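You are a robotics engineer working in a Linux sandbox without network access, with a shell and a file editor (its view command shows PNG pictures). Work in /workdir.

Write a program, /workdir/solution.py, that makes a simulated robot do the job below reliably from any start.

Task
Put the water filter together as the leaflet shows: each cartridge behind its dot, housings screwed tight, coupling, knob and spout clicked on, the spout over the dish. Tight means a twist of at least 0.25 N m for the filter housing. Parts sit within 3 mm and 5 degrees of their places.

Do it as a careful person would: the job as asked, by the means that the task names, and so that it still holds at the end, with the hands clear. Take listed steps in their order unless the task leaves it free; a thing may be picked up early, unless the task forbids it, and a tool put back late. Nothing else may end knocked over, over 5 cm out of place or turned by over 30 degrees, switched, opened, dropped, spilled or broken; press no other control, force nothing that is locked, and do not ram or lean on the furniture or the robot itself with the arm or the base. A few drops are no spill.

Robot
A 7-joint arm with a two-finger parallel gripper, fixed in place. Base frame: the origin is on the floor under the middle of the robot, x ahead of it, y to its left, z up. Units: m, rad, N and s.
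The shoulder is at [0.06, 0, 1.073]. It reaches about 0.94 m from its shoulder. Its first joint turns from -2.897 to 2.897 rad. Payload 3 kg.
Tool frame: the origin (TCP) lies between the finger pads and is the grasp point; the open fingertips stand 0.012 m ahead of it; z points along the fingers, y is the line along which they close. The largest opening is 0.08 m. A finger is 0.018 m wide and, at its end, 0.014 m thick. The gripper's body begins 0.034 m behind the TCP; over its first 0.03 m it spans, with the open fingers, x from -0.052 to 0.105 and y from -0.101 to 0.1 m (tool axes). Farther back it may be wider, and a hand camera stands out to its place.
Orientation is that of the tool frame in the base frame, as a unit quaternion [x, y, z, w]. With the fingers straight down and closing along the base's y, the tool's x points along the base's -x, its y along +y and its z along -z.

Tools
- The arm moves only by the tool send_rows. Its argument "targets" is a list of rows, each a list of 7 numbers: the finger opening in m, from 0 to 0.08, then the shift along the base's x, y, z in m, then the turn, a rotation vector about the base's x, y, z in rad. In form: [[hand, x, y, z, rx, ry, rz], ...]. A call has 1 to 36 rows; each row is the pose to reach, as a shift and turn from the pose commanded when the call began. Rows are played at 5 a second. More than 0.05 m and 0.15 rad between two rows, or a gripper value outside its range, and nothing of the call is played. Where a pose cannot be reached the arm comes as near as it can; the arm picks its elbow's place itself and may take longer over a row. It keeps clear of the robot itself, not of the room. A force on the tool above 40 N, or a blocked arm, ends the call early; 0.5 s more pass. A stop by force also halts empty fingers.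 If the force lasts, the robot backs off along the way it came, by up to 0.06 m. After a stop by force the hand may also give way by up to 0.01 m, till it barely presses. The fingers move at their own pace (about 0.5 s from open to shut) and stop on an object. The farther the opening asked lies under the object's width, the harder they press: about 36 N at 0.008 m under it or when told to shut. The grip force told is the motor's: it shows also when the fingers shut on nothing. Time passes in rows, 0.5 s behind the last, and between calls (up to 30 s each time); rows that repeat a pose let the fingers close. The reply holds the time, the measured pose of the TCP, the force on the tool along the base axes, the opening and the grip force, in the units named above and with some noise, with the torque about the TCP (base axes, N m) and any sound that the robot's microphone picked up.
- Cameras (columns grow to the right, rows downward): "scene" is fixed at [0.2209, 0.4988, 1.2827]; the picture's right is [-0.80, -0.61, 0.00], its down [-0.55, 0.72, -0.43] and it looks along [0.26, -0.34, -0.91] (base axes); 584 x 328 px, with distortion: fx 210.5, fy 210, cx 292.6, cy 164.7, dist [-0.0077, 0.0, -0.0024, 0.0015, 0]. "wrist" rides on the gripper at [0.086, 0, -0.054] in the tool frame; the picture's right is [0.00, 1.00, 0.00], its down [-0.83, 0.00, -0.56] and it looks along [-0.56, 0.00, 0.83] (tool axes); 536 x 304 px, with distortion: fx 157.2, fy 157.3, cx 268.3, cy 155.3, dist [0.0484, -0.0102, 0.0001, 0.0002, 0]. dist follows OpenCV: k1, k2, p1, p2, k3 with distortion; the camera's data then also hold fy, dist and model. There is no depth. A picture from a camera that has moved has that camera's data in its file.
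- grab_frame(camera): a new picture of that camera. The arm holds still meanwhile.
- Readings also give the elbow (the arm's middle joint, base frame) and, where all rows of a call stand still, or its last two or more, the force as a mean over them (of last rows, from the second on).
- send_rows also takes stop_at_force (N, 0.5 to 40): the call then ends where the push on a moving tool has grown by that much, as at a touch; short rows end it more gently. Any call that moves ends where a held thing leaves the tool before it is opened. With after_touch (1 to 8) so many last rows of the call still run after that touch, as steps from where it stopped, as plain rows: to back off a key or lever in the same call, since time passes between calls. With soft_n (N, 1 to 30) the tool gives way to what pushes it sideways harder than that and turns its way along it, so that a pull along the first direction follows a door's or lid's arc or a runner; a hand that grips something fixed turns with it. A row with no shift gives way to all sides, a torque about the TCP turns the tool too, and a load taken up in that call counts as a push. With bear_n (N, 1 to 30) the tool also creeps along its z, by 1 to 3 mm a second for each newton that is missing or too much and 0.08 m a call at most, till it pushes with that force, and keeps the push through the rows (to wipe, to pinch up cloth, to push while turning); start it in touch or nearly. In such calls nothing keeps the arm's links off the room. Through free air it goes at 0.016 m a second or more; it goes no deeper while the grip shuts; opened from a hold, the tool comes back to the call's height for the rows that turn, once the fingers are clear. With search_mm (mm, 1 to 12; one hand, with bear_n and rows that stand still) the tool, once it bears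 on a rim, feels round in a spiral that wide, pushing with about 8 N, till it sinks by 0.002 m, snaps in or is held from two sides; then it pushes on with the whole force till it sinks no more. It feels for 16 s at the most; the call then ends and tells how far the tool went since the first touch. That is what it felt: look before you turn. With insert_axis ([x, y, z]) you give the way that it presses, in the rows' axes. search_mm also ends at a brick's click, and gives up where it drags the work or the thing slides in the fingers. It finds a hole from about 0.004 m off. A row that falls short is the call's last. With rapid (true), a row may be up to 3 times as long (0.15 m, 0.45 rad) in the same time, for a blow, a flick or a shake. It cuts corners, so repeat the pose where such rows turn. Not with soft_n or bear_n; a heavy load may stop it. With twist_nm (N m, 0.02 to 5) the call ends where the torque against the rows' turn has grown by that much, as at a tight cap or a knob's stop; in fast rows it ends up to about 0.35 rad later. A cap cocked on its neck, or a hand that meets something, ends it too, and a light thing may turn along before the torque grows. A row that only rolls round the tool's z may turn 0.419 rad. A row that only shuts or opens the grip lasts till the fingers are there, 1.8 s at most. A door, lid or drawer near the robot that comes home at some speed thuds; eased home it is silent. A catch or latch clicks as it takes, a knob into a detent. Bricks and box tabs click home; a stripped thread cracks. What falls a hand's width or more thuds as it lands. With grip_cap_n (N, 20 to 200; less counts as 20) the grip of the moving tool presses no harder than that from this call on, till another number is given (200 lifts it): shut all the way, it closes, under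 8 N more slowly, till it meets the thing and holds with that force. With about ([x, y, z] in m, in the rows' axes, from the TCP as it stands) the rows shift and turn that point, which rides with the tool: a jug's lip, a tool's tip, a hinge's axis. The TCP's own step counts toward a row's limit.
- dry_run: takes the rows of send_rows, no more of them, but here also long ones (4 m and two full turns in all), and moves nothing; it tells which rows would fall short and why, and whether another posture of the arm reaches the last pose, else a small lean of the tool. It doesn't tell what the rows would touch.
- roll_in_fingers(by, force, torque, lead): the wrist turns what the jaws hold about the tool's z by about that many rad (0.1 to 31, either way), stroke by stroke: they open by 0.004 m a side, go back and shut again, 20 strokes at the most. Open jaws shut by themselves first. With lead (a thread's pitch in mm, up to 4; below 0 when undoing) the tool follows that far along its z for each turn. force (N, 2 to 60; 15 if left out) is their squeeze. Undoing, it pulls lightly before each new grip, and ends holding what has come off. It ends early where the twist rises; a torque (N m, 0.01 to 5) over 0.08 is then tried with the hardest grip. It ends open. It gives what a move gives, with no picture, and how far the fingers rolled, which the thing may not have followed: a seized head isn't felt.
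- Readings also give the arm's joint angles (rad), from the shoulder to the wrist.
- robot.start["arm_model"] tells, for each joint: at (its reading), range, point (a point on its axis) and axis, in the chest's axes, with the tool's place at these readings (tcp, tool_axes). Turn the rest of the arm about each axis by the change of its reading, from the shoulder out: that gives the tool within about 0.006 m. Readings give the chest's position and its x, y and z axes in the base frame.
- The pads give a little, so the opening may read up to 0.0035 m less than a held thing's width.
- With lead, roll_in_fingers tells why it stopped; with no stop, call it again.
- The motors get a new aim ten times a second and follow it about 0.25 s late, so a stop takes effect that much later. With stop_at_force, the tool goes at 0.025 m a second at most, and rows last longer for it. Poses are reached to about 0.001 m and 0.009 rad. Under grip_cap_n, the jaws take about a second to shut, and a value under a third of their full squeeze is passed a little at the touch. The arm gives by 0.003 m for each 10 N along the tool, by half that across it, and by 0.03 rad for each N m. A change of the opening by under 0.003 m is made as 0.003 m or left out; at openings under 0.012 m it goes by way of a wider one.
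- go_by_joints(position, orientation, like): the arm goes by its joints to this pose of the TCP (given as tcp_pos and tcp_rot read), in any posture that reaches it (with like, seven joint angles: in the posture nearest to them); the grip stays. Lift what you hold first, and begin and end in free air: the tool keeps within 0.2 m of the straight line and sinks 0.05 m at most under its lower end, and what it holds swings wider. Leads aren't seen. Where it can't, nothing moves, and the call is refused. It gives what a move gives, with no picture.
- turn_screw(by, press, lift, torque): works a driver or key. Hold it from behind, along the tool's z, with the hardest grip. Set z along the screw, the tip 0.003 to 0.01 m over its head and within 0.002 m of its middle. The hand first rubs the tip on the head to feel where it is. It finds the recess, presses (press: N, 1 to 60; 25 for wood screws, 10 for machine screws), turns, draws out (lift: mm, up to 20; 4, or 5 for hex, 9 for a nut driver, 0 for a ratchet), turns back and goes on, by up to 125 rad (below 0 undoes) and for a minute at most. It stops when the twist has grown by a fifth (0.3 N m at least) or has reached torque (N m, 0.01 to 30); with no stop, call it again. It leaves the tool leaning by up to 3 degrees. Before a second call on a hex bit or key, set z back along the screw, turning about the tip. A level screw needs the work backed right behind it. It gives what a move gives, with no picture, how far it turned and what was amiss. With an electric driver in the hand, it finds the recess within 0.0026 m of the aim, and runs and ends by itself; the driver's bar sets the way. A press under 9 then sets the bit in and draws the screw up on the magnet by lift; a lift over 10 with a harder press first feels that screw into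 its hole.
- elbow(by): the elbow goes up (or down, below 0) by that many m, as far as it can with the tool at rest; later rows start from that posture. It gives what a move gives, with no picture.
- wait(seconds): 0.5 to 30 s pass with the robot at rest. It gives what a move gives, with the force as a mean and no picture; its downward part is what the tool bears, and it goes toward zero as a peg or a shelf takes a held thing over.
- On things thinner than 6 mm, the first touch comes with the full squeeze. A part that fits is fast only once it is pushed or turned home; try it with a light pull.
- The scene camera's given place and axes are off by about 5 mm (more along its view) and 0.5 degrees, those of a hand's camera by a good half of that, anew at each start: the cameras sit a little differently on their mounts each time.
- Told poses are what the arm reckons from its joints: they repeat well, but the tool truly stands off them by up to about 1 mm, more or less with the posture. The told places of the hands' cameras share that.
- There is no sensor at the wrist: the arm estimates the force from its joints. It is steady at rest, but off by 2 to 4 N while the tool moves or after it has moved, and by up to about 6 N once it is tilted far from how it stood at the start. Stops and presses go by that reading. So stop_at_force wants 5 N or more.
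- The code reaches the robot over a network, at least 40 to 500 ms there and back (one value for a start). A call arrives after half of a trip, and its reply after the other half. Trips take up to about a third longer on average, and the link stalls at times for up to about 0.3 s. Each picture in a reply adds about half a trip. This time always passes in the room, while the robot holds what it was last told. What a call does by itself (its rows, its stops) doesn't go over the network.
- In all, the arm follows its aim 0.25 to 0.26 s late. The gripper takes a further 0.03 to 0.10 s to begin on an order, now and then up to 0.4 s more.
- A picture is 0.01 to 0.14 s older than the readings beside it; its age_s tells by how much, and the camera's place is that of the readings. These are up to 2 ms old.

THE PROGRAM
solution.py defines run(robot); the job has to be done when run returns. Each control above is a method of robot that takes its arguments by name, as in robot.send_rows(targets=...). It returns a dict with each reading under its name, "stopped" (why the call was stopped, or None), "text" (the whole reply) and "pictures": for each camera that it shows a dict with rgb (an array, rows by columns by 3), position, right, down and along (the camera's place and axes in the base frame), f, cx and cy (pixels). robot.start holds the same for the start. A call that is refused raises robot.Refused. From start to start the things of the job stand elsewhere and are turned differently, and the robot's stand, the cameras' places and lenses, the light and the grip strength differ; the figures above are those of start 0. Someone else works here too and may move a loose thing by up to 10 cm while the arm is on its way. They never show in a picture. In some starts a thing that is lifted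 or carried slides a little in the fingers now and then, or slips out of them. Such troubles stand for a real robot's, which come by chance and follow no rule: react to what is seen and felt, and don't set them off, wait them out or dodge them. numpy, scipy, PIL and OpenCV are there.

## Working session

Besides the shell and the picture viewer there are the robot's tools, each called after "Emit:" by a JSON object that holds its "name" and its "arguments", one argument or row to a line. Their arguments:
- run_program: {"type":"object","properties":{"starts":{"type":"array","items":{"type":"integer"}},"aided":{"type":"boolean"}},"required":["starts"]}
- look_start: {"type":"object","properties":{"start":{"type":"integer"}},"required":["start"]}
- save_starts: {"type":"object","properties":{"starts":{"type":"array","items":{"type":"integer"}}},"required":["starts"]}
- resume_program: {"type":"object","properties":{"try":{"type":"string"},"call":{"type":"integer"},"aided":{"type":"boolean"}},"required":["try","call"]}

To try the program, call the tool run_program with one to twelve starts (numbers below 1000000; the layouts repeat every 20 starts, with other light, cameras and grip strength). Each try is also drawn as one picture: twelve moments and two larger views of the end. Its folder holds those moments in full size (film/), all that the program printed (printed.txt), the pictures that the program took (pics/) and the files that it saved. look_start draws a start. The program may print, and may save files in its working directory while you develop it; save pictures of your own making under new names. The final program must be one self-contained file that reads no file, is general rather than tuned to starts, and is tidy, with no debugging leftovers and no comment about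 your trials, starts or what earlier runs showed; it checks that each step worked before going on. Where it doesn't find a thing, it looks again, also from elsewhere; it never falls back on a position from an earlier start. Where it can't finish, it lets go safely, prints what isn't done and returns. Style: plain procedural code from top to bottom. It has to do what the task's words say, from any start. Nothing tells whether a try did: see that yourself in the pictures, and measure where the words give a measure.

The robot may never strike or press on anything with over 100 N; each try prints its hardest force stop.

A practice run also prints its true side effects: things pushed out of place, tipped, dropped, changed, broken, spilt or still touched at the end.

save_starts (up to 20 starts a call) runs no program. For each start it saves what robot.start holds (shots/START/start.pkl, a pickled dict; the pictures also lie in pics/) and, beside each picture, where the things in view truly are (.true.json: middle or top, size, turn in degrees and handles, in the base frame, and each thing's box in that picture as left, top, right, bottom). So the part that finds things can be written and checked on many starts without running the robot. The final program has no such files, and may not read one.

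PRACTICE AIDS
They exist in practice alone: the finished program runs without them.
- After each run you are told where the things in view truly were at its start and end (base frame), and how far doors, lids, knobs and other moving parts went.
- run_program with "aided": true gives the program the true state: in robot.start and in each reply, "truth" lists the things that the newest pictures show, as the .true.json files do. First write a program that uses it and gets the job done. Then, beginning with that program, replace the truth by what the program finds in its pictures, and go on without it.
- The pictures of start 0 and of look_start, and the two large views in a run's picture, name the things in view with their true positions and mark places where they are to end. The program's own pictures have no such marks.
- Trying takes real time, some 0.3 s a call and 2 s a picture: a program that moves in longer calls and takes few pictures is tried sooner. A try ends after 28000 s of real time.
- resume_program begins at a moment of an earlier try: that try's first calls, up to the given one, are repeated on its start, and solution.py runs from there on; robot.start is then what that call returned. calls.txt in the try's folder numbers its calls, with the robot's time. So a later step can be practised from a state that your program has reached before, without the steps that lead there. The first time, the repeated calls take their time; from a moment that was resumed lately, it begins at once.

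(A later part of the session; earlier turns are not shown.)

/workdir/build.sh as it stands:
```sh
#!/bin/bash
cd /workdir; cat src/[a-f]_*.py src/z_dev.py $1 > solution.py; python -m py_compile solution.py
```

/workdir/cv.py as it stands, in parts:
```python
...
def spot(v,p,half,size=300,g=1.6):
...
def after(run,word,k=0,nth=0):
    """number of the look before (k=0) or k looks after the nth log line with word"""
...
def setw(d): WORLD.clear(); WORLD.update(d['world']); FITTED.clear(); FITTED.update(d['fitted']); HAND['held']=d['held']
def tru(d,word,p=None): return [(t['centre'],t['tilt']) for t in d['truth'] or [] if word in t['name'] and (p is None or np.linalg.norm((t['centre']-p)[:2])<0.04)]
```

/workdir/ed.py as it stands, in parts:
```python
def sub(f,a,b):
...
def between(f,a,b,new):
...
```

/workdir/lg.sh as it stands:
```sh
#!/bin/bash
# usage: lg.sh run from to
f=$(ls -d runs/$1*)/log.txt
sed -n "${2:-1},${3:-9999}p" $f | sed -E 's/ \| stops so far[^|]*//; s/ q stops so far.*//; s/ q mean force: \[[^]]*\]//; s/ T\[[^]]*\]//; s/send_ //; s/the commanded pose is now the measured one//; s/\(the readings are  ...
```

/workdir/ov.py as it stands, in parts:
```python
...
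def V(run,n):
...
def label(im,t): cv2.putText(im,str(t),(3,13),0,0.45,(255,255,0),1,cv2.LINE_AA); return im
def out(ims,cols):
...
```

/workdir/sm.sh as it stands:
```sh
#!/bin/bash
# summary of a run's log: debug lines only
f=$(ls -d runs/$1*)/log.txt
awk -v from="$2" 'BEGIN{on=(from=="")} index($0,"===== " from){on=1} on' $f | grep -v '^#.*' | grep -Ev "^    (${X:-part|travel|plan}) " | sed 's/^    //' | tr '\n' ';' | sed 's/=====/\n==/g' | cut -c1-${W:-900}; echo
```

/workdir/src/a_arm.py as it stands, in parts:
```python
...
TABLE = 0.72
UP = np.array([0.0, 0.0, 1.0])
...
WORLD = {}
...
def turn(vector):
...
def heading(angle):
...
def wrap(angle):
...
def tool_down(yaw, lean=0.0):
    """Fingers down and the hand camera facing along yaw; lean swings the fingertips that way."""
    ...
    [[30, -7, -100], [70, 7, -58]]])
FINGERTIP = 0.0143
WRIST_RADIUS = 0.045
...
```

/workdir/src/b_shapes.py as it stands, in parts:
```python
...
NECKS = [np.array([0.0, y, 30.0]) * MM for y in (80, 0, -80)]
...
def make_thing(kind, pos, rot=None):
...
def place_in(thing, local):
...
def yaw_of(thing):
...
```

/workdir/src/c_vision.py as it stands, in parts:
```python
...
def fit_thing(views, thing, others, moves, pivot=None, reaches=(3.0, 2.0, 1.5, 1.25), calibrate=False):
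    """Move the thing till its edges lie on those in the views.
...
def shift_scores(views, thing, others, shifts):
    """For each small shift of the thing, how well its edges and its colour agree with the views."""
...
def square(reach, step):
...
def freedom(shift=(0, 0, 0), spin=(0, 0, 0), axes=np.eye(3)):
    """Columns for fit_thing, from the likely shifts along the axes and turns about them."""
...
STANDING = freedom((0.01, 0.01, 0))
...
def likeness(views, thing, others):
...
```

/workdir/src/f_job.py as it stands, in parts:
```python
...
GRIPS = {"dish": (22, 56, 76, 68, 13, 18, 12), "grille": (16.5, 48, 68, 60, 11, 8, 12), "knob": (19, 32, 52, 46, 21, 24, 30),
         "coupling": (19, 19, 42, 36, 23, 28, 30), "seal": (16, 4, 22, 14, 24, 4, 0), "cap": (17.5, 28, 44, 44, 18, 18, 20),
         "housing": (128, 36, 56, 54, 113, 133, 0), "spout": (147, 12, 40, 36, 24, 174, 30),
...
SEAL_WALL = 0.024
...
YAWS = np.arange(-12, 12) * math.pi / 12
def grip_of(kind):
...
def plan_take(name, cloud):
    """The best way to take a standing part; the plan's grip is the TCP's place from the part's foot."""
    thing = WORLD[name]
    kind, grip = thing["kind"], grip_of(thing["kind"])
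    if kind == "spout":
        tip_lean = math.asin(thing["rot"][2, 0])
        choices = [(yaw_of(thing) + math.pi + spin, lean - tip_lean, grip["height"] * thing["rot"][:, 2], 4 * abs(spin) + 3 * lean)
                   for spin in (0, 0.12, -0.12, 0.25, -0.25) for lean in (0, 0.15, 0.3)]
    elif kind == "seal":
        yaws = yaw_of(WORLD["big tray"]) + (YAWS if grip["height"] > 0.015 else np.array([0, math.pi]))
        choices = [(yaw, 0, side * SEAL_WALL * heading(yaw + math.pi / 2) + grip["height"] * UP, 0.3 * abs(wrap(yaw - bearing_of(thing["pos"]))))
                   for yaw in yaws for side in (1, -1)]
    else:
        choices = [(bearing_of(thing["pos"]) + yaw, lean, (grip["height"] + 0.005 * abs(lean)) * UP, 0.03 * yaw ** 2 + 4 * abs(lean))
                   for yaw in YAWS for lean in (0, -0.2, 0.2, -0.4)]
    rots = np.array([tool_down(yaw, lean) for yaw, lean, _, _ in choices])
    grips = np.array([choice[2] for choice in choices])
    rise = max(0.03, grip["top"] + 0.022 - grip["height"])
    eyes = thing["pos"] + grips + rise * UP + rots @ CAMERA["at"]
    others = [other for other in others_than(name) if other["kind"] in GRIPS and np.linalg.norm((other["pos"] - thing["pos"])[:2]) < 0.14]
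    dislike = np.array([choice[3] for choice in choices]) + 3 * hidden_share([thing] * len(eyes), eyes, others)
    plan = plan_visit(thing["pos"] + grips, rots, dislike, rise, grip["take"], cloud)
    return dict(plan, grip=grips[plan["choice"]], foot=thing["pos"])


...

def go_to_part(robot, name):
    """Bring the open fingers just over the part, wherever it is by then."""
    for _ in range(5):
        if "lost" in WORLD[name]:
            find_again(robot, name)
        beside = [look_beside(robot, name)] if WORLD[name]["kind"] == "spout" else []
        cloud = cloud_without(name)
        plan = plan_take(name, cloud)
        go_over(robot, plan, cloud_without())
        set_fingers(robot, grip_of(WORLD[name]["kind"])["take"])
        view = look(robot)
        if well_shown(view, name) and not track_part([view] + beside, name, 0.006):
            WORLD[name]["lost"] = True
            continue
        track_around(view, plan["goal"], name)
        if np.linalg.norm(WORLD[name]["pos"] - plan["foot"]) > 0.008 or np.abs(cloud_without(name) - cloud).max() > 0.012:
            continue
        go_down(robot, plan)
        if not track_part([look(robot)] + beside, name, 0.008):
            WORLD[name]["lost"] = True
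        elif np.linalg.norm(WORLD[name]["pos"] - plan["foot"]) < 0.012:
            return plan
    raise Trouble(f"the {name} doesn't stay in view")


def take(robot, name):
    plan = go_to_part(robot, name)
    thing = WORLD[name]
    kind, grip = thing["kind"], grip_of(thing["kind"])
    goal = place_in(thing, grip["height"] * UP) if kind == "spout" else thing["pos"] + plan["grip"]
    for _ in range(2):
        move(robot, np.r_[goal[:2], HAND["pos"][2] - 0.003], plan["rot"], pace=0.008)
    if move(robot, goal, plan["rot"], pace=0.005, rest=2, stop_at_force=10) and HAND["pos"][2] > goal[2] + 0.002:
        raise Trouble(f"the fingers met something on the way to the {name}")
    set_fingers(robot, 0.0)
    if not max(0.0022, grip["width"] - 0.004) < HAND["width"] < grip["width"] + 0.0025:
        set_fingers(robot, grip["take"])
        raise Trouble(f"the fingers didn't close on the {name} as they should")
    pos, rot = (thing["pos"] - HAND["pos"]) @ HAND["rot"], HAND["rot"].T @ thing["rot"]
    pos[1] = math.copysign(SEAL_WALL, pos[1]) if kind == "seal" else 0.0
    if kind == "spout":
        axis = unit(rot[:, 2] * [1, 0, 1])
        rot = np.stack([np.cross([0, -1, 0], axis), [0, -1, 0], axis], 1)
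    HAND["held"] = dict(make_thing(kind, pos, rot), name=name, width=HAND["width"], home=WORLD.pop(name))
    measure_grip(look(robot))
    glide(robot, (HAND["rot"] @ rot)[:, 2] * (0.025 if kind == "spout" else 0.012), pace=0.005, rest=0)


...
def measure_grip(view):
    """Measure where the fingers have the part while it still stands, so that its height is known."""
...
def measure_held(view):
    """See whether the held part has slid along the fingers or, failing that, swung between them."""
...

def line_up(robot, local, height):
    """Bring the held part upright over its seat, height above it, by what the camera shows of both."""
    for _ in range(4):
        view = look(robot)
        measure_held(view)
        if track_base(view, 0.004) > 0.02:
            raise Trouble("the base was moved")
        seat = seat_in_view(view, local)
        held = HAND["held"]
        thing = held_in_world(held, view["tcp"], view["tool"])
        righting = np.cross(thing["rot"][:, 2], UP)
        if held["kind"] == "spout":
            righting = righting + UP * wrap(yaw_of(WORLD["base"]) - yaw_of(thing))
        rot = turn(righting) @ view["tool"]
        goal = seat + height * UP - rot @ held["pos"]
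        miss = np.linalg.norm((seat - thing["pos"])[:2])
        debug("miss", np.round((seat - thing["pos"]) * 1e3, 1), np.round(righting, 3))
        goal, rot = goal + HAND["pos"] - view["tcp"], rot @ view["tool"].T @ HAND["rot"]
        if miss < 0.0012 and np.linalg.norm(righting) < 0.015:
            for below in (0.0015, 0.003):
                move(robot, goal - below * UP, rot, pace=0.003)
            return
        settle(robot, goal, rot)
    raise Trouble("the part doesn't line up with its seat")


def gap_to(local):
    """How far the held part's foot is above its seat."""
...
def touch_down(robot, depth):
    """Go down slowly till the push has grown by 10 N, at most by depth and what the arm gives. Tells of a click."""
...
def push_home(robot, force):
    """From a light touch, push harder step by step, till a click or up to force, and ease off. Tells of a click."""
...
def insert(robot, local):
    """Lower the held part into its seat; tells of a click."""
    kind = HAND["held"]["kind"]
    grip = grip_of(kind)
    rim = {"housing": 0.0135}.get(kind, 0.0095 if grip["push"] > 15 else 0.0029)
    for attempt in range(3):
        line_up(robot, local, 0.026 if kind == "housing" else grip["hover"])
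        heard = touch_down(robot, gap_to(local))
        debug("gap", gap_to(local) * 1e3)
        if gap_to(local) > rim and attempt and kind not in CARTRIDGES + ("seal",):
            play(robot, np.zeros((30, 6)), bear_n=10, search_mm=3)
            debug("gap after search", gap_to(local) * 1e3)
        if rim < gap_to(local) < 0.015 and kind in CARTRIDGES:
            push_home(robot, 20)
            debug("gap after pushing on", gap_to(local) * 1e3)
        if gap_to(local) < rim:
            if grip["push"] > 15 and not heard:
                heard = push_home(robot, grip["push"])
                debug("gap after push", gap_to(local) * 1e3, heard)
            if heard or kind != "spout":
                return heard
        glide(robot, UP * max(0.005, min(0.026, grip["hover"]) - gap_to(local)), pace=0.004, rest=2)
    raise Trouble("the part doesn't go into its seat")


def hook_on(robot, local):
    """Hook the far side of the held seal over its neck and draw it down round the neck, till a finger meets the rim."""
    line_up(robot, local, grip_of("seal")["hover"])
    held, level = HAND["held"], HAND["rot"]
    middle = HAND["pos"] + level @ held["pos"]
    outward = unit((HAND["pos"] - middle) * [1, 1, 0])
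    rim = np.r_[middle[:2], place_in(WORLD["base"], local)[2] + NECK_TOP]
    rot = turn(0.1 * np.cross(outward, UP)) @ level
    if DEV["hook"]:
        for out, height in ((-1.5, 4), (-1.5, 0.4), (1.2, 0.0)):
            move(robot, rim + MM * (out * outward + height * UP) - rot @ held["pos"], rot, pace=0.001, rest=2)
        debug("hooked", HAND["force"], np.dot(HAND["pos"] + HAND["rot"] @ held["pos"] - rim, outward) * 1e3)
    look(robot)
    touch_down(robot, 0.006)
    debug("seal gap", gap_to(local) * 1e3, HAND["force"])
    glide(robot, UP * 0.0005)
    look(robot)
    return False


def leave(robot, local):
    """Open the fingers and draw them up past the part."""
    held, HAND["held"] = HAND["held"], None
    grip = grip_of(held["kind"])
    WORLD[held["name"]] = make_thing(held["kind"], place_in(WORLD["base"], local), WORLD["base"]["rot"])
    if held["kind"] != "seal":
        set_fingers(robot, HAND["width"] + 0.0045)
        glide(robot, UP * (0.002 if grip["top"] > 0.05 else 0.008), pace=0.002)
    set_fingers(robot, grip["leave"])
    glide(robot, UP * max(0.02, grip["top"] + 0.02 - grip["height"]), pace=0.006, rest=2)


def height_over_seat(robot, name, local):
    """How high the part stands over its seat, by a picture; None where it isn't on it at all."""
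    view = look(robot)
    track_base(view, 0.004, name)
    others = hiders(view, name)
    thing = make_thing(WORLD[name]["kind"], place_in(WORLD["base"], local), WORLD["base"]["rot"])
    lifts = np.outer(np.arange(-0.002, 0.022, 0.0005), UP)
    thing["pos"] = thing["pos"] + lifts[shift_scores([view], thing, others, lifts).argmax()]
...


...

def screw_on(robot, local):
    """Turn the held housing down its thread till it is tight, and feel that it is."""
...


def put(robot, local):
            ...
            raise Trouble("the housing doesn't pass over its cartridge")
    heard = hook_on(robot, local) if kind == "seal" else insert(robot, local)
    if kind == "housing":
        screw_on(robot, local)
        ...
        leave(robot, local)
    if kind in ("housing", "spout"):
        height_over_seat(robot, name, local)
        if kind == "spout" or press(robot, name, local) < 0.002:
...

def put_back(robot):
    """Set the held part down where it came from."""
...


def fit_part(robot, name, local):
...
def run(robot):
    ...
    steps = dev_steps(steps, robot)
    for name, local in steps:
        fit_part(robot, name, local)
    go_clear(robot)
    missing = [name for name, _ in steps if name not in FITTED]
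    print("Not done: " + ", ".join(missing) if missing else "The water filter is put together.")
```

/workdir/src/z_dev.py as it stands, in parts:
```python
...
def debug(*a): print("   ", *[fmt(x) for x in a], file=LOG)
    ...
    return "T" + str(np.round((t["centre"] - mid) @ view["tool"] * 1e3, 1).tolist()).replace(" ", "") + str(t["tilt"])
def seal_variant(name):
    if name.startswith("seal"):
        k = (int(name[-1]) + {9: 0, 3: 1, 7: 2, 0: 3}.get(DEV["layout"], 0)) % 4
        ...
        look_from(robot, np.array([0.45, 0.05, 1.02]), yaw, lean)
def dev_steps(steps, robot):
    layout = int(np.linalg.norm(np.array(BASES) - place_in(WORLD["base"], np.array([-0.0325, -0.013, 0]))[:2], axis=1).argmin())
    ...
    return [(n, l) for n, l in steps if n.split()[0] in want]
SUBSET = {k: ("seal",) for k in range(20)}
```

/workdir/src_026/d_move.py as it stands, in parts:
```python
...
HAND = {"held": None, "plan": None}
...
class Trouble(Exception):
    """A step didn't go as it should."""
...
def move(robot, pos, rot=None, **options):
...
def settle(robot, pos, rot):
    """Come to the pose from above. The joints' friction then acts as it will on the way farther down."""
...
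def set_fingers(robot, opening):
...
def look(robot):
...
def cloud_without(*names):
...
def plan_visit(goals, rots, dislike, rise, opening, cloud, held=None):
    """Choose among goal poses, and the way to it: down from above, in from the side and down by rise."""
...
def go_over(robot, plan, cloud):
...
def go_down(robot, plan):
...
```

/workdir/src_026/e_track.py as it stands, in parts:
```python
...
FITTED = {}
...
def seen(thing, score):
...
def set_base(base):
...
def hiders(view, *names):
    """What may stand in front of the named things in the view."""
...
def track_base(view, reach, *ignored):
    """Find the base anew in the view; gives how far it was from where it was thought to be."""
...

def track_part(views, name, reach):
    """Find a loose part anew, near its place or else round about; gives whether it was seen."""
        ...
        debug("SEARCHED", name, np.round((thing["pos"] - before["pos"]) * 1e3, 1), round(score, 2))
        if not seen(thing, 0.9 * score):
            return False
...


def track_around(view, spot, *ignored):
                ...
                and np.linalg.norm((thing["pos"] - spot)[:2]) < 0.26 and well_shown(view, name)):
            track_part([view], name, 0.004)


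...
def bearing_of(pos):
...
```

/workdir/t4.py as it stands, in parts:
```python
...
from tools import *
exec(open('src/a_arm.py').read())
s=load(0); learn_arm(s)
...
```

Emit:
{"name": "run_program", "arguments": {
  "starts": [9,3,7,0],
  "aided": true
}}

```text
start 9: the program ran to its end; ended at 230 s after 174 calls; force stops 2, the hardest at 75 N; side effects: none; picture: runs/028_start9/film.png
truly, at the start (base frame, m): water filter base middle [0.579, 0.298, 0.744], turned -102.0 degrees; housing seal middle [0.4, 0.7, 0.734], turned 0.0 degrees; sediment cartridge middle [0.48, 0.535, 0.775], turned 0.0 degrees; cartridge cap middle [0.401, 0.047, 0.733], turned -5.0 degrees; housing seal middle [0.4, 0.615, 0.734], turned 0.0 degrees; carbon cartridge middle [0.48, 0.695, 0.775], turned 0.0 degrees; cartridge cap middle [0.395, -0.023, 0.733], turned -5.0 degrees; housing seal middle [0.4, 0.53, 0.734], turned 0.0 degrees; ceramic cartridge middle [0.48, 0.615, 0.775], turned 0.0 degrees; cartridge cap middle [0.39, -0.093, 0.733], turned -5.0 degrees; drip dish middle [0.476, 0.031, 0.733], turned -5.0 degrees; drip grille middle [0.466, -0.089, 0.736], turned -5.0 degrees; filter housing middle [0.56, 0.7, 0.79], turned 0.0 degrees; filter housing middle [0.56, 0.615, 0.79], turned 0.0 degrees; filter housing middle [0.56, 0.53, 0.79], turned 0.0 degrees; inlet coupling middle [0.555, 0.04, 0.738], turned -5.0 degrees
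truly, at the end (base frame, m): water filter base middle [0.579, 0.298, 0.744], turned -102.0 degrees; housing seal middle [0.63, 0.383, 0.752], turned -41.0 degrees; sediment cartridge middle [0.48, 0.535, 0.775], turned 0.0 degrees; cartridge cap middle [0.401, 0.047, 0.733], turned -5.0 degrees; housing seal middle [0.401, 0.615, 0.734], turned 0.0 degrees; carbon cartridge middle [0.48, 0.695, 0.775], turned 0.0 degrees; cartridge cap middle [0.395, -0.023, 0.733], turned -5.0 degrees; housing seal middle [0.4, 0.53, 0.734], turned -1.0 degrees; ceramic cartridge middle [0.48, 0.615, 0.775], turned 0.0 degrees; cartridge cap middle [0.39, -0.093, 0.733], turned -5.0 degrees; drip dish middle [0.476, 0.031, 0.733], turned -5.0 degrees; drip grille middle [0.466, -0.089, 0.736], turned -5.0 degrees; filter housing middle [0.56, 0.7, 0.79], turned 0.0 degrees; filter housing middle [0.56, 0.615, 0.79], turned 0.0 degrees; filter housing middle [0.56, 0.53, 0.79], turned 0.0 degrees; inlet coupling middle [0.555, 0.04, 0.738], turned -5.0 degrees
seal 2: the fingers didn't close on the seal 2 as they should
seal 2: the fingers didn't close on the seal 2 as they should
seal 2: the fingers didn't close on the seal 2 as they should
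seal 3: the fingers didn't close on the seal 3 as they should
seal 3: the fingers didn't close on the seal 3 as they should
seal 3: the arm stopped: stopped in row 1: the force on the tool passed its limit at 75 N (the readings are from after the stop); the commanded pose is now the measured one
Not done: seal 2, seal 3

start 3: the program ran to its end; ended at 260 s after 190 calls; force stops 0; side effects: none; picture: runs/028_start3/film.png
truly, at the start (base frame, m): water filter base middle [0.396, 0.464, 0.744], turned -40.0 degrees; housing seal middle [0.0, 0.636, 0.734], turned 45.0 degrees; sediment cartridge middle [0.173, 0.576, 0.775], turned 45.0 degrees; cartridge cap middle [0.485, 0.14, 0.733], turned 47.0 degrees; housing seal middle [0.06, 0.576, 0.734], turned 45.0 degrees; carbon cartridge middle [0.06, 0.689, 0.775], turned 45.0 degrees; cartridge cap middle [0.535, 0.092, 0.733], turned 47.0 degrees; housing seal middle [0.12, 0.516, 0.734], turned 45.0 degrees; ceramic cartridge middle [0.117, 0.633, 0.775], turned 45.0 degrees; cartridge cap middle [0.586, 0.044, 0.733], turned 47.0 degrees; drip dish middle [0.544, 0.188, 0.733], turned 47.0 degrees; drip grille middle [0.631, 0.106, 0.736], turned 47.0 degrees; filter housing middle [0.113, 0.75, 0.79], turned 45.0 degrees; filter housing middle [0.173, 0.689, 0.79], turned 45.0 degrees; filter housing middle [0.233, 0.629, 0.79], turned 45.0 degrees; inlet coupling middle [0.587, 0.255, 0.738], turned 47.0 degrees
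truly, at the end (base frame, m): water filter base middle [0.396, 0.464, 0.744], turned -40.0 degrees; housing seal middle [-0.001, 0.639, 0.734], turned 46.0 degrees; sediment cartridge middle [0.173, 0.576, 0.775], turned 45.0 degrees; cartridge cap middle [0.485, 0.14, 0.733], turned 47.0 degrees; housing seal middle [0.06, 0.578, 0.734], turned 45.0 degrees; carbon cartridge middle [0.06, 0.69, 0.775], turned 45.0 degrees; cartridge cap middle [0.535, 0.092, 0.733], turned 47.0 degrees; housing seal middle [0.468, 0.447, 0.765], turned 78.0 degrees; ceramic cartridge middle [0.116, 0.633, 0.775], turned 45.0 degrees; drip dish middle [0.544, 0.188, 0.733], turned 47.0 degrees; filter housing middle [0.113, 0.75, 0.79], turned 45.0 degrees; filter housing middle [0.173, 0.689, 0.79], turned 45.0 degrees; filter housing middle [0.233, 0.629, 0.79], turned 45.0 degrees; water filter leaflet middle [0.615, 0.581, 0.853], turned -53.0 degrees; tap parts tray middle [0.6, 0.16, 0.731], turned -43.0 degrees
seal 1: the fingers didn't close on the seal 1 as they should
seal 1: the fingers didn't close on the seal 1 as they should
seal 1: the fingers didn't close on the seal 1 as they should
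seal 2: the fingers didn't close on the seal 2 as they should
seal 2: the fingers didn't close on the seal 2 as they should
seal 2: the fingers didn't close on the seal 2 as they should
Not done: seal 1, seal 2

start 7: the program ran to its end; ended at 246 s after 180 calls; force stops 1, the hardest at 56 N; side effects: none; picture: runs/028_start7/film.png
truly, at the start (base frame, m): water filter base middle [0.404, 0.243, 0.744], turned -94.0 degrees; housing seal middle [0.247, 0.666, 0.734], turned -1.0 degrees; sediment cartridge middle [0.324, 0.5, 0.775], turned -1.0 degrees; cartridge cap middle [0.242, -0.033, 0.733], turned 6.0 degrees; housing seal middle [0.246, 0.581, 0.734], turned -1.0 degrees; carbon cartridge middle [0.327, 0.66, 0.775], turned -1.0 degrees; cartridge cap middle [0.25, -0.103, 0.733], turned 6.0 degrees; housing seal middle [0.244, 0.496, 0.734], turned -1.0 degrees; ceramic cartridge middle [0.326, 0.58, 0.775], turned -1.0 degrees; cartridge cap middle [0.258, -0.172, 0.733], turned 6.0 degrees; drip dish middle [0.319, -0.035, 0.733], turned 6.0 degrees; drip grille middle [0.332, -0.154, 0.736], turned 6.0 degrees; filter housing middle [0.407, 0.664, 0.79], turned -1.0 degrees; filter housing middle [0.405, 0.579, 0.79], turned -1.0 degrees; filter housing middle [0.404, 0.494, 0.79], turned -1.0 degrees; inlet coupling middle [0.395, -0.011, 0.738], turned 6.0 degrees
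truly, at the end (base frame, m): water filter base middle [0.404, 0.243, 0.744], turned -94.0 degrees; housing seal middle [0.247, 0.668, 0.734], turned -1.0 degrees; sediment cartridge middle [0.324, 0.501, 0.775], turned -1.0 degrees; cartridge cap middle [0.242, -0.033, 0.733], turned 6.0 degrees; housing seal middle [0.438, 0.253, 0.752], turned 26.0 degrees; carbon cartridge middle [0.327, 0.661, 0.775], turned -1.0 degrees; cartridge cap middle [0.25, -0.103, 0.733], turned 6.0 degrees; housing seal middle [0.433, 0.174, 0.752], turned 24.0 degrees; ceramic cartridge middle [0.326, 0.581, 0.775], turned -1.0 degrees; cartridge cap middle [0.258, -0.172, 0.733], turned 6.0 degrees; drip dish middle [0.319, -0.035, 0.733], turned 6.0 degrees; drip grille middle [0.332, -0.154, 0.736], turned 6.0 degrees; filter housing middle [0.407, 0.664, 0.79], turned -1.0 degrees; filter housing middle [0.406, 0.579, 0.79], turned -1.0 degrees; filter housing middle [0.404, 0.494, 0.79], turned -1.0 degrees; inlet coupling middle [0.395, -0.011, 0.738], turned 6.0 degrees
seal 1: the fingers didn't close on the seal 1 as they should
seal 1: the fingers didn't close on the seal 1 as they should
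seal 1: the fingers didn't close on the seal 1 as they should
Not done: seal 1

start 0: the program ran to its end; ended at 306 s after 184 calls; force stops 0; side effects: none; picture: runs/028_start0/film.png
truly, at the start (base frame, m): water filter base middle [0.464, 0.142, 0.744], turned -86.0 degrees; housing seal middle [0.297, 0.552, 0.734], turned -2.0 degrees; sediment cartridge middle [0.371, 0.384, 0.775], turned -2.0 degrees; cartridge cap middle [0.318, -0.104, 0.733], turned -5.0 degrees; housing seal middle [0.294, 0.467, 0.734], turned -2.0 degrees; carbon cartridge middle [0.376, 0.544, 0.775], turned -2.0 degrees; cartridge cap middle [0.312, -0.174, 0.733], turned -5.0 degrees; housing seal middle [0.291, 0.382, 0.734], turned -2.0 degrees; ceramic cartridge middle [0.374, 0.464, 0.775], turned -2.0 degrees; cartridge cap middle [0.306, -0.243, 0.733], turned -5.0 degrees; drip dish middle [0.392, -0.12, 0.733], turned -5.0 degrees; drip grille middle [0.382, -0.24, 0.736], turned -5.0 degrees; filter housing middle [0.457, 0.546, 0.79], turned -2.0 degrees; filter housing middle [0.453, 0.461, 0.79], turned -2.0 degrees; filter housing middle [0.45, 0.376, 0.79], turned -2.0 degrees; inlet coupling middle [0.471, -0.112, 0.738], turned -5.0 degrees
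truly, at the end (base frame, m): water filter base middle [0.464, 0.142, 0.744], turned -86.0 degrees; housing seal middle [0.491, 0.237, 0.764], turned -23.0 degrees; sediment cartridge middle [0.371, 0.384, 0.775], turned -2.0 degrees; housing seal middle [0.495, 0.156, 0.763], turned -25.0 degrees; carbon cartridge middle [0.376, 0.544, 0.775], turned -2.0 degrees; housing seal middle [0.289, 0.386, 0.734], turned -3.0 degrees; ceramic cartridge middle [0.374, 0.464, 0.775], turned -2.0 degrees; filter housing middle [0.457, 0.546, 0.79], turned -2.0 degrees; filter housing middle [0.453, 0.461, 0.79], turned -2.0 degrees; filter housing middle [0.45, 0.376, 0.79], turned -2.0 degrees; housing tray middle [0.379, 0.464, 0.726], turned -92.0 degrees
seal 3: the fingers didn't close on the seal 3 as they should
seal 3: the fingers didn't close on the seal 3 as they should
seal 3: the fingers didn't close on the seal 3 as they should
Not done: seal 3
```

```bash
cd /workdir; for r in 9 3 7 0; do echo S$r; X='part|travel|plan|base' W=800 ./sm.sh 028_start$r seal | grep -v "didn't close" | grep .; done; f=runs/028_start9/log.txt; a=$(grep -n 'limit' $f | head -1 | cut -d: -f1); W=170 ./lg.sh 028_start9 $((a-7)) $((a+1)); grep -B2 "didn't close" $f | head -3 | cut -c1-150
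```

```text
S9
== seal 1;variant B;grip [-0.5, 0.8, -0.2] [-0.009, -0.003, 0.0] 0.86 0.69 T[1.7,0.5,-0.9]0;held [0.0, -0.0, -0.0] [-0.001, -0.001, 0.0] 0.96 0.79 0.79 T[1.6,-0.8,-0.4]1;held [0.0, -0.0, -0.0] [0.002, -0.0, -0.0] 0.88 0.73 0.73 T[2.0,-0.1,-0.8]1;miss [-0.1, -0.6, -23.2] [0.001, -0.0, 0.0];hooked [2.9, 3.8, 0.1] -0.2258;seal gap 15.56 [0.1, 2.0, 1.7];over seat seal 1 [0.0, 0.0, 13.7] 0.36 0.55;pressed seal 1 -2.1;over seat seal 1 [0.1, 0.2, -0.1] 0.69 0.7;
== seal 3;variant D;TROUBLE the arm stopped: stopped in row 1: the force on the tool passed its limit at 75 N (the readings are from after the stop); the commanded pose is now the measured one;
S3
== seal 3;variant A;grip [1.4, -0.4, -0.2] [0.009, -0.003, 0.0] 0.83 0.65 T[-1.4,-0.3,-0.7]1;held [-0.0, 0.1, 0.0] [0.005, -0.002, 0.0] 0.92 0.72 0.73 T[-0.9,-0.8,-0.2]0;held [0.0, 0.1, 0.0] [0.001, 0.001, 0.0] 0.89 0.68 0.68 T[-1.6,-0.8,-0.8]0;miss [1.1, -1.4, -23.3] [0.002, 0.007, -0.0];held [0.0, -0.0, -0.0] [0.0, 0.001, 0.0] 0.92 0.7 0.7 T[-0.9,-1.4,-0.6]1;miss [-0.2, 0.2, -23.5] [0.005, -0.004, 0.0];seal gap 17.51 [0.6, -0.5, 1.1];over seat seal 3 [-0.3, 0.1, 15.1] 0.81 0.72;pressed seal 3 12.4;over seat seal 3 [-0.2, 0.0, 14.9] 0.83 0.72;pressed seal 3 11.5;over seat seal 3 [0.0, 0.2, 13.5] 0.61 0.72;NOT SEATED seal 3;
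S7
== seal 2;variant A;grip [0.5, -0.3, -0.2] [0.009, -0.005, 0.0] 0.92 0.68 T[-0.9,-0.6,0.2]0;held [-0.0, 0.0, 0.0] [0.005, -0.002, 0.0] 0.94 0.79 0.79 T[-0.8,-0.0,-1.0]0;held [0.0, 0.0, 0.0] [0.002, -0.001, 0.0] 0.88 0.69 0.69 T[-0.4,-0.1,-0.8]0;miss [-0.5, 0.2, -24.2] [0.004, 0.01, -0.0];seal gap 17.76 [0.6, -0.3, 0.7];over seat seal 2 [0.0, -0.2, 13.5] 0.8 0.71;pressed seal 2 -1.8;over seat seal 2 [0.1, -0.2, 0.1] 0.73 0.68;
== seal 3;variant B;grip [1.5, -0.2, -0.1] [0.006, -0.003, 0.0] 0.96 0.7 T[-0.2,-0.4,-0.0]0;held [-0.0, 0.0, -0.1] [0.001, -0.001, 0.0] 0.96 0.79 0.79 T[-0.9,-0.0,0.0]0;held [-0.0, 0.1, -0.0] [0.002, -0.002, 0.0] 0.96 0.72 0.72 T[0.2,-0.2,-0.3]1;miss [-0.1, -0.5, -23.7] [-0.004, 0.004, 0.0];hooked [0.6, -1.1, -0.2] 0.8407;seal gap 16.3 [0.2, 0.0, 0.1];over seat seal 3 [0.0, 0.0, 15.8] 0.51 0.64;pressed seal 3 -1.9;over seat seal 3 [0.1, 0.0, 1.5] 0.69 0.7;
S0
== seal 1;variant A;grip [0.8, 1.6, -0.4] [-0.017, -0.006, 0.0] 0.93 0.69 T[-0.5,-2.6,-0.8]0;held [0.0, 0.0, 0.0] [-0.003, -0.002, -0.0] 0.94 0.79 0.79 T[-1.0,-2.0,-0.4]1;held [0.0, -0.1, -0.0] [-0.001, 0.001, -0.0] 0.95 0.75 0.76 T[-1.1,-2.3,-0.7]1;miss [1.6, 0.8, -24.2] [-0.003, 0.003, 0.0];held [0.0, -0.0, -0.0] [0.001, 0.0, 0.0] 0.96 0.74 0.75 T[-0.6,-2.6,-0.6]1;miss [0.2, -0.3, -24.4] [-0.003, 0.004, 0.0];seal gap 17.97 [-1.7, 2.3, -1.4];over seat seal 1 [-0.1, -0.3, 15.4] 0.75 0.75;pressed seal 1 10.7;over seat seal 1 [0.1, 0.2, 13.0] 0.75 0.72;pressed seal 1 10.2;over seat seal 1 [0.2, -0.1, 12.3] 0.82 0.74;NOT SEATED seal 1;
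== seal 2;variant B;grip [0.0, 0.7, -0.1] [0.004, -0.003, -0.0] 0.92 0.72 T[-1.4,-2.1,0.0]0;held [0.0, 0.0, 0.0] [0.003, -0.001, -0.0] 0.96 0.77 0.77 T[-1.5,-1.3,-0.5]0;held [0.0, 0.0, -0.0] [-0.0, 0.0, 0.0] 0.94 0.74 0.74 T[-1.2,-2.0,-0.3]0;miss [1.2, 0.1, -23.7] [0.004, -0.003, 0.0];held [0.0, 0.0, -0.0] [-0.001, 0.0, 0.0] 0.89 0.74 0.73 T[-0.9,-1.9,-0.1]1;miss [1.0, 0.2, -23.9] [-0.002, 0.004, 0.0];hooked [-1.5, 0.8, -1.3] 0.6681;seal gap 16.59 [-1.5, 2.3, -2.9];over seat seal 2 [-0.0, 0.0, 7.4] 0.36 0.21;NOT SEATED seal 2;
#80 {'stop_at_force': 40} t115 p[0.6311, 0.3817, 0.7746] F[-2.1, 0.6, 9.5] w0.0486
#81 {'stop_at_force': 40} t116 p[0.6312, 0.3817, 0.7732] F[-2.0, 1.0, 8.6] w0.0486
#82 {'stop_at_force': 40} t118 p[0.6309, 0.3818, 0.7719] F[-1.7, 0.9, 8.8] w0.0486
#83 {'stop_at_force': 40} t119 p[0.631, 0.3819, 0.7705] F[-1.6, 1.0, 9.1] w0.0489
#84 {'stop_at_force': 40} t120 p[0.631, 0.3817, 0.7687] F[-1.7, 0.8, 8.3] w0.0489
#85 {'stop_at_force': 40} t121 p[0.631, 0.382, 0.767] F[0.0, 0.8, 8.4] w0.0489
#86 {'stop_at_force': 40} t122 p[0.631, 0.3821, 0.7667] F[-2.1, 0.7, 9.6] w0.0489
#87 {'stop_at_force': 40} t123 p[0.6309, 0.3821, 0.7662] F[2.9, 3.0, 0.3] w0.0481
    pressed seal 1 -2.1
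#101 send_  t142 p[0.3844, 0.6313, 0.7484] F[-0.2, 2.7, 0.0] T[-0.19, -0.05, 0.03] w0.0 q mean force: [-0.31, 2.67, -0.04] | stops so far: 1, the hard
#102 send_  t144 p[0.3844, 0.6313, 0.7484] F[-0.2, 2.7, 0.0] T[-0.18, -0.06, 0.03] w0.0221 q mean force: [-0.32, 2.67, -0.06] | stops so far: 1, the h
    TROUBLE the fingers didn't close on the seal 2 as they should
```

```bash
cd /workdir; for r in 9 7; do f=runs/028_start$r/log.txt; for a in $(grep -n 'passed its limit' $f | grep '#' | cut -d: -f1); do sed -n "$((a-3)),$((a+1))p" $f | sed -E 's/ \| stops so far[^|]*//; s/send_ //; s/ T\[[^]]*\]//; s/q mean force: \[[^]]*\]//' | cut -c1-200; echo; done; done; f=runs/028_start3/log.txt; a=$(grep -n 'pressed seal' $f | head -1 | cut -d: -f1); W=100 ./lg.sh 028_start3 $((a-9)) $((a))
cat > t.py <<'E'
from cv import *
ims=[]
for run,w,k in (('028_start0','over seat seal 2',0),('028_start0','over seat seal 1',0),('028_start7','over seat seal 2',0),('028_start7','over seat seal 2',1)):
    m=after(run,w,0,k); v,d=V(run,m); setw(d); p=WORLD[w[-6:]]['pos']; ims.append(label(spot(v,p+0.01*UP,0.04,300),m)); print(tru(d,'seal',p))
out(ims,4)
E
python t.py
```

```text
#84 {'stop_at_force': 40} t120 p[0.631, 0.3817, 0.7687] F[-1.7, 0.8, 8.3] w0.0489 
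#85 {'stop_at_force': 40} t121 p[0.631, 0.382, 0.767] F[0.0, 0.8, 8.4] w0.0489 
#86 {'stop_at_force': 40} t122 p[0.631, 0.3821, 0.7667] F[-2.1, 0.7, 9.6] w0.0489 
#87 {'stop_at_force': 40} t123 p[0.6309, 0.3821, 0.7662] F[2.9, 3.0, 0.3] w0.0481 q stops so far: 1, the hardest at 40 N | stopped in row 2: the force on the tool passed its limit at 40 N (the reading
    pressed seal 1 -2.1

#168  t223 p[0.3892, 0.5504, 0.7747] F[-0.5, 0.8, 0.9] w0.0221 q stops so far: 1, the hardest at 40 N
#169  t224 p[0.3886, 0.5509, 0.7716] F[-0.4, 0.0, 0.0] w0.0221 q stops so far: 1, the hardest at 40 N
#170 {'stop_at_force': 10} t226 p[0.3887, 0.5507, 0.7478] F[-0.7, 0.7, 0.7] w0.0221 
#171  t227 p[0.3886, 0.5505, 0.7485] F[0.9, -0.2, 0.0] w0.0039 | stopped in row 1: the force on the tool passed its limit at 75 N (the readings are from after the stop); the commanded pose is now the 
    TROUBLE the arm stopped: stopped in row 1: the force on the tool passed its limit at 75 N (the readings are from after the stop); the commanded pose is now the measured one

#149  t208 p[0.4227, 0.1944, 0.7817] F[0.6, -1.1, -0.2] w0.0044 
    hooked [0.6, -1.1, -0.2] 0.8407
#150 look
#151 {'stop_at_force': 10} t209 p[0.423, 0.1949, 0.781] F[0.2, 0.0, 0.1] w0.0044 q stops so far: 1, the hardest at 56 N | stopped in row 2: the force on the tool passed its limit at 56 N (the readings
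    seal gap 16.3 [0.2, 0.0, 0.1]

#159  t215 p[0.4674, 0.4448, 0.7977] F[1.3, -0.1, -0.3] w0.0484 q 
#160 {'stop_at_force': 10} t217 p[0.4677, 0.4451, 0.7819] F[1.3, 1.3, 0.9] w0.0484 q stopped in row 
#161 {'stop_at_force': 40} t218 p[0.4677, 0.4452, 0.7818] F[1.1, 1.1, 2.7] w0.0484
#162 {'stop_at_force': 40} t220 p[0.4677, 0.4451, 0.7818] F[1.7, 2.0, 6.1] w0.0484
#163 {'stop_at_force': 40} t221 p[0.4677, 0.4451, 0.7818] F[1.1, 1.3, 8.3] w0.0484
#164 {'stop_at_force': 40} t222 p[0.4677, 0.4451, 0.7817] F[0.4, 0.5, 10.4] w0.0484
#165 {'stop_at_force': 40} t223 p[0.4677, 0.4452, 0.7815] F[-0.1, 0.1, 12.0] w0.0484
#166 {'stop_at_force': 40} t225 p[0.468, 0.4454, 0.7807] F[-0.9, -0.7, 14.2] w0.0484
#167  t226 p[0.4673, 0.4445, 0.7807] F[0.9, 1.6, 0.7] w0.0484
    pressed seal 3 12.4
[([0.495, 0.156, 0.763], 24)]
[([0.489, 0.236, 0.768], 1)]
[([0.437, 0.253, 0.766], 2)]
[([0.438, 0.253, 0.752], 0)]
```

View /workdir/v/a.png

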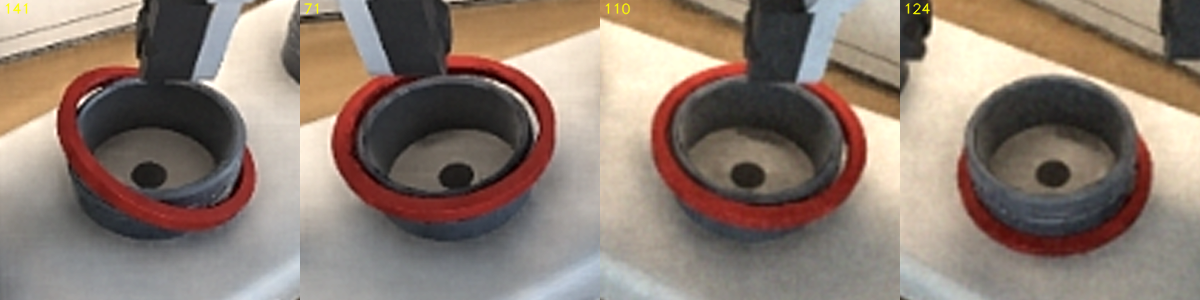

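```bash
cd /workdir
cat > t.py <<'E'
from ed import *
f='f_job.py'
sub('a_arm.py','FINGERTIP = 0.0143','FINGERTIP = 0.013')
sub(f,'"seal": (16, 4, 22, 14, 24, 4, 0)','"seal": (12, 4, 22, 36, 19.5, 4, 0)')
between(f,'    elif kind == "seal":\n        yaws','    else:\n        choices = [(bearing_of','''    elif kind == "seal":
        tipped = thing["rot"][:, 2] * [1, 1, 0]
        if np.linalg.norm(tipped) > 0.25:
            sides, height = [math.atan2(-tipped[1], -tipped[0])], grip["height"] + 0.012
        elif thing["pos"][2] > TABLE + 0.008:
            sides, height = yaw_of(WORLD["big tray"]) + np.array([1, -1]) * math.pi / 2, grip["height"]
        else:
            sides, height = YAWS, FINGERTIP
        choices = [(yaw, 0, SEAL_WALL * thing["rot"][2, 2] * heading(side) + height * UP, 0.3 * abs(wrap(yaw - bearing_of(thing["pos"]))))
                   for side in sides for yaw in (side + math.pi / 2, side - math.pi / 2)]
''')
between(f,'def hook_on','def leave(','')
sub(f,'''    heard = hook_on(robot, local) if kind == "seal" else insert(robot, local)
''','''    heard = line_up(robot, local, grip_of(kind)["hover"], 0.0006) if kind == "seal" else insert(robot, local)
''')
sub(f,'def line_up(robot, local, height):','def line_up(robot, local, height, play=0.0012):')
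sub(f,'''    for _ in range(4):
        view = look(robot)
        measure_held(view)
        if track_base''','''    for attempt in range(7):
        view = look(robot)
        measure_held(view)
        if track_base''')
sub(f,'''        if miss < 0.0012 and np.linalg.norm(righting) < 0.015:
            for below in (0.0015, 0.003):
''','''        if miss < play * (1 + 0.12 * attempt) and np.linalg.norm(righting) < 0.015 + 0.003 * attempt and abs(goal[2] - HAND["pos"][2]) < 2 * play:
            for below in () if held["kind"] == "seal" else (0.0015, 0.003):
''')
sub(f,'def line_up(robot, local, height, play=0.0012):','def line_up(robot, local, height, slack=0.0012):')
sub(f,'miss < play * (1','miss < slack * (1'); sub(f,'< 2 * play:','< 2 * slack:')
sub(f,'''            push_home(robot, 20)
            debug("gap after pushing on", gap_to(local) * 1e3)
''','''            push_home(robot, 28)
            debug("gap after pushing on", gap_to(local) * 1e3)
            if gap_to(local) < 0.007:
                return False
''')
between(f,'def height_over_seat','def screw_on','''def seat_of(name, local):
    return make_thing(WORLD[name]["kind"], place_in(WORLD["base"], local), WORLD["base"]["rot"])


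def find_on_seat(robot, name, local):
    """Where a picture shows the part on or over its seat; a part that isn't there at all is lost."""
    view = look(robot)
    track_base(view, 0.004, name)
    others, seat = hiders(view, name), seat_of(name, local)
    guesses, moves = [seat], freedom((0.0003, 0.0003, 0.005))
    shifts = np.outer(np.arange(-0.002, 0.022, 0.0005), UP)
    if seat["kind"] == "seal":
        guesses += [dict(seat, pos=seat["pos"] + 0.015 * tilt ** 2 * heading(way), rot=turn(tilt * heading(way + math.pi / 2)))
                    for tilt in (0.14, 0.28, 0.42) for way in YAWS[::2]]
        moves = freedom((0.001, 0.001, 0.003), (0.1, 0.1, 0))
    elif seat["kind"] == "cap":
        shifts, moves = square(0.014, 0.001), STANDING
    scores = np.array([shift_scores([view], guess, others, shifts) for guess in guesses])
    which, shift = np.unravel_index(scores.argmax(), scores.shape)
    thing, share = fit_thing([view], dict(guesses[which], pos=guesses[which]["pos"] + shifts[shift]), others, moves)
    score = likeness([view], thing, others)
    debug("over seat", name, np.round((thing["pos"] - seat["pos"]) * 1e3, 1), round(math.degrees(math.acos(min(1, thing["rot"][2, 2])))), round(share, 2), round(score, 2))
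    if not seen(thing, 1.15 * score):
        WORLD[name]["lost"] = True
        raise Trouble(f"the {name} isn't on its seat")
    WORLD[name] = thing
    return thing["pos"] - seat["pos"], math.acos(min(1.0, thing["rot"][2, 2]))


def hover_over(robot, name, goal, yaw, opening):
    """Bring the fingers 0.03 m over the goal, turned as near to yaw, or its opposite, as there is room for."""
    cloud = cloud_without(name, "base")
    now = math.atan2(-HAND["rot"][0, 1], HAND["rot"][1, 1])
    rots = np.array([tool_down(yaw + spin) for spin in YAWS])
    plan = plan_visit(np.tile(goal, (len(rots), 1)), rots, 2 * np.abs(np.sin(YAWS)) + 0.2 * np.abs(wrap(yaw + YAWS - now)), 0.03, opening, cloud)
    if abs(wrap(yaw + YAWS[plan["choice"]] - now)) > 0.05 or np.linalg.norm(plan["hover"] - HAND["pos"]) > 0.05:
        go_over(robot, plan, cloud_without())
        go_down(robot, plan)
    set_fingers(robot, opening)
    settle(robot, plan["hover"], plan["rot"])
    return plan


def press(robot, name, local, spin=0.0):
    """Push a part home with the fingertips; gives how high it then stands over its seat."""
    kind = WORLD[name]["kind"]
    opening = {"seal": 0.048, "dish": 0.04}.get(kind, 0.0)
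    goal = place_in(WORLD["base"], local + (grip_of(kind)["top"] + FINGERTIP) * UP)
    plan = hover_over(robot, name, goal, math.atan2(-HAND["rot"][0, 1], HAND["rot"][1, 1]) + spin, opening)
    if not touch_down(robot, 0.03) and kind != "housing":
        push_home(robot, 32 if kind in ("seal", "knob", "coupling") or HAND["pos"][2] > goal[2] + 0.0015 else 10)
    gap = HAND["pos"][2] - goal[2]
    debug("pressed", name, gap * 1e3)
    move(robot, plan["hover"], pace=0.008, rest=2)
    set_fingers(robot, 0.06)
    return gap


def straighten(robot, name, local, lean):
    """Push a cap, and the leaning cartridge under it, upright between the fingers."""
    grip = grip_of("cap")
    goal = place_in(WORLD["base"], local + grip["height"] * UP)
    plan = hover_over(robot, name, goal, math.atan2(lean[1], lean[0]) + math.pi / 2, 0.06)
    move(robot, goal, plan["rot"], pace=0.004, rest=2, stop_at_force=10)
    set_fingers(robot, grip["width"] + 0.0008)
    set_fingers(robot, 0.06)
    move(robot, plan["hover"], pace=0.008, rest=2)


def check_seat(robot, name, local, heard):
    """See that the part sits in its place, and help it there where it doesn't."""
    kind = WORLD[name]["kind"]
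    if kind == "spout":
        return
    if kind == "housing":
        if press(robot, name, local) > 0.002:
            raise Trouble(f"the {name} isn't down on its seal")
        return
    for attempt in range(5):
        off, tilt = find_on_seat(robot, name, local)
        if np.linalg.norm(off) < 0.0018 and tilt < 0.06 and (heard or attempt or kind not in ("knob", "coupling", "seal")):
            return
        if tilt > 0.3:
            raise Trouble(f"the {name} is cocked on its neck")
        if kind == "cap" and attempt:
            straighten(robot, name, local, off)
        elif press(robot, name, local, (attempt > 0) * math.pi / 2) < 0.001 and attempt > 1:
            return
    raise Trouble(f"the {name} doesn't sit in its place")


''')
between(f,'    if kind in ("housing", "spout"):\n        height_over','def put_back','''    check_seat(robot, name, local, heard)
    FITTED[name] = local
    set_base(WORLD["base"])


''')
sub(f,'''        seal_variant(name)
''','')
sub(f,'''def go_to_part(robot, name):
    """Bring the open fingers just over the part, wherever it is by then."""
''','''def go_to_part(robot, name):
    """Bring the open fingers just over the part, wherever it is by then."""
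    if WORLD[name]["pos"][2] > TABLE + 0.02 and "lost" not in WORLD[name]:
        plan = plan_take(name, cloud_without(name, "base"))
        go_over(robot, plan, cloud_without())
        set_fingers(robot, grip_of(WORLD[name]["kind"])["take"])
        go_down(robot, plan)
        return plan
''')
sub(f,'''    for name, local in steps:
        fit_part(robot, name, local)
''','''    for name, local in steps:
        below = [other for other, place in steps[:steps.index((name, local))] if np.allclose(place[:2], local[:2])]
        if all(other in FITTED for other in below):
            fit_part(robot, name, local)
''')
sub(f,'''        below = [other for other, place in steps[:steps.index((name, local))] if np.allclose(place[:2], local[:2])]
''','''        below = [other for other, place in steps[:i] if np.allclose(place[:2], local[:2])]
''')
sub(f,'    for name, local in steps:\n        below','    for i, (name, local) in enumerate(steps):\n        below')
sub(f,'''    measure_grip(look(robot))
''','''    if thing["rot"][2, 2] > 0.97:
        measure_grip(look(robot))
    elif kind == "seal":
        HAND["held"].update(pos=np.array([0, pos[1], 0.01]), rot=HAND["rot"].T)
''')
sub('e_track.py','''def track_part(views, name, reach):''','''def track_part(views, name, reach, doubt=0.9):''')
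sub('e_track.py','''        if not seen(thing, 0.9 * score):''','''        if not seen(thing, doubt * score):''')
sub('e_track.py','track_part([view], name, 0.004)','track_part([view], name, 0.004, 0.75)')
z='z_dev.py'
between(z,'def seal_variant','def dev_steps','')
between(z,'SUBSET = {',None,'SUBSET = {}\n')
E
python t.py && ./build.sh; python - <<'E'
from cv import *
class R: pass
for run,w,k in (('028_start0','over seat seal 2',0),('028_start0','over seat seal 1',0),('028_start0','over seat seal 1',1),('028_start7','over seat seal 2',1),('028_start9','over seat seal 1',0),('026_start9','over seat seal 1',0),('026_start9','over seat seal 2',1),('026_start9','over seat seal 3',2),('027_start3','over seat cap 2',0),('027_start7','over seat cap 3',0)):
    m=after(run,w,0,k); v,d=V(run,m); setw(d); name=w[10:]; p=WORLD[name]['pos']
    import dv; dv.look=lambda r:v; dv.debug=lambda *a: print(*a,end=' ') if a[0]!='base' else 0
    loc=min(NECKS,key=lambda n:np.linalg.norm((place_in(WORLD['base'],n)-p)[:2]))+0.092*UP*('cap' in w)
    import time; t=time.time()
    try: find_on_seat(None,name,loc)
    except Trouble as e: print(e)
    print([(np.round((c-p)*1e3).tolist(),t) for c,t in tru(d,'seal' if 'seal' in w else 'cap',p)],round(time.time()-t,1))
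E
```

```text
over seat seal 2 [-0.2 -0.6 11.6] 23 0.94 0.7 [([0.0, -3.0, 13.0], 24)] 0.3
over seat seal 1 [ 0.3 -0.1 12.3] 6 0.67 0.63 [([-1.0, -3.0, 18.0], 1)] 0.3
over seat seal 1 [ 0.9  0.4 12.3] 0 1.0 0.75 [([1.0, -2.0, 14.0], 0)] 0.3
over seat seal 2 [ 0.4 -0.4 -2.7] 7 1.0 0.61 [([1.0, -1.0, 2.0], 0)] 0.3
over seat seal 1 [ 0.3  0.1 11.6] 8 0.97 0.74 [([-1.0, 2.0, 14.0], 8)] 0.3
over seat seal 1 [-0.   0.1  4.1] 8 0.62 0.65 [([-3.0, 1.0, 12.0], 23)] 0.3
over seat seal 2 [ 0.1 -0.   5.7] 3 0.7 0.64 [([-2.0, 0.0, 12.0], 19)] 0.3
over seat seal 3 [-0.5  0.7 10.6] 23 0.91 0.74 [([-2.0, 1.0, 13.0], 24)] 0.3
over seat cap 2 [ 5.6 -2.6  0. ] 0 0.75 0.62 [([6.0, -2.0, 10.0], 3)] 0.2
over seat cap 3 [1.1 1.7 0. ] 0 0.96 0.62 [([2.0, 1.0, 9.0], 0)] 0.2
```

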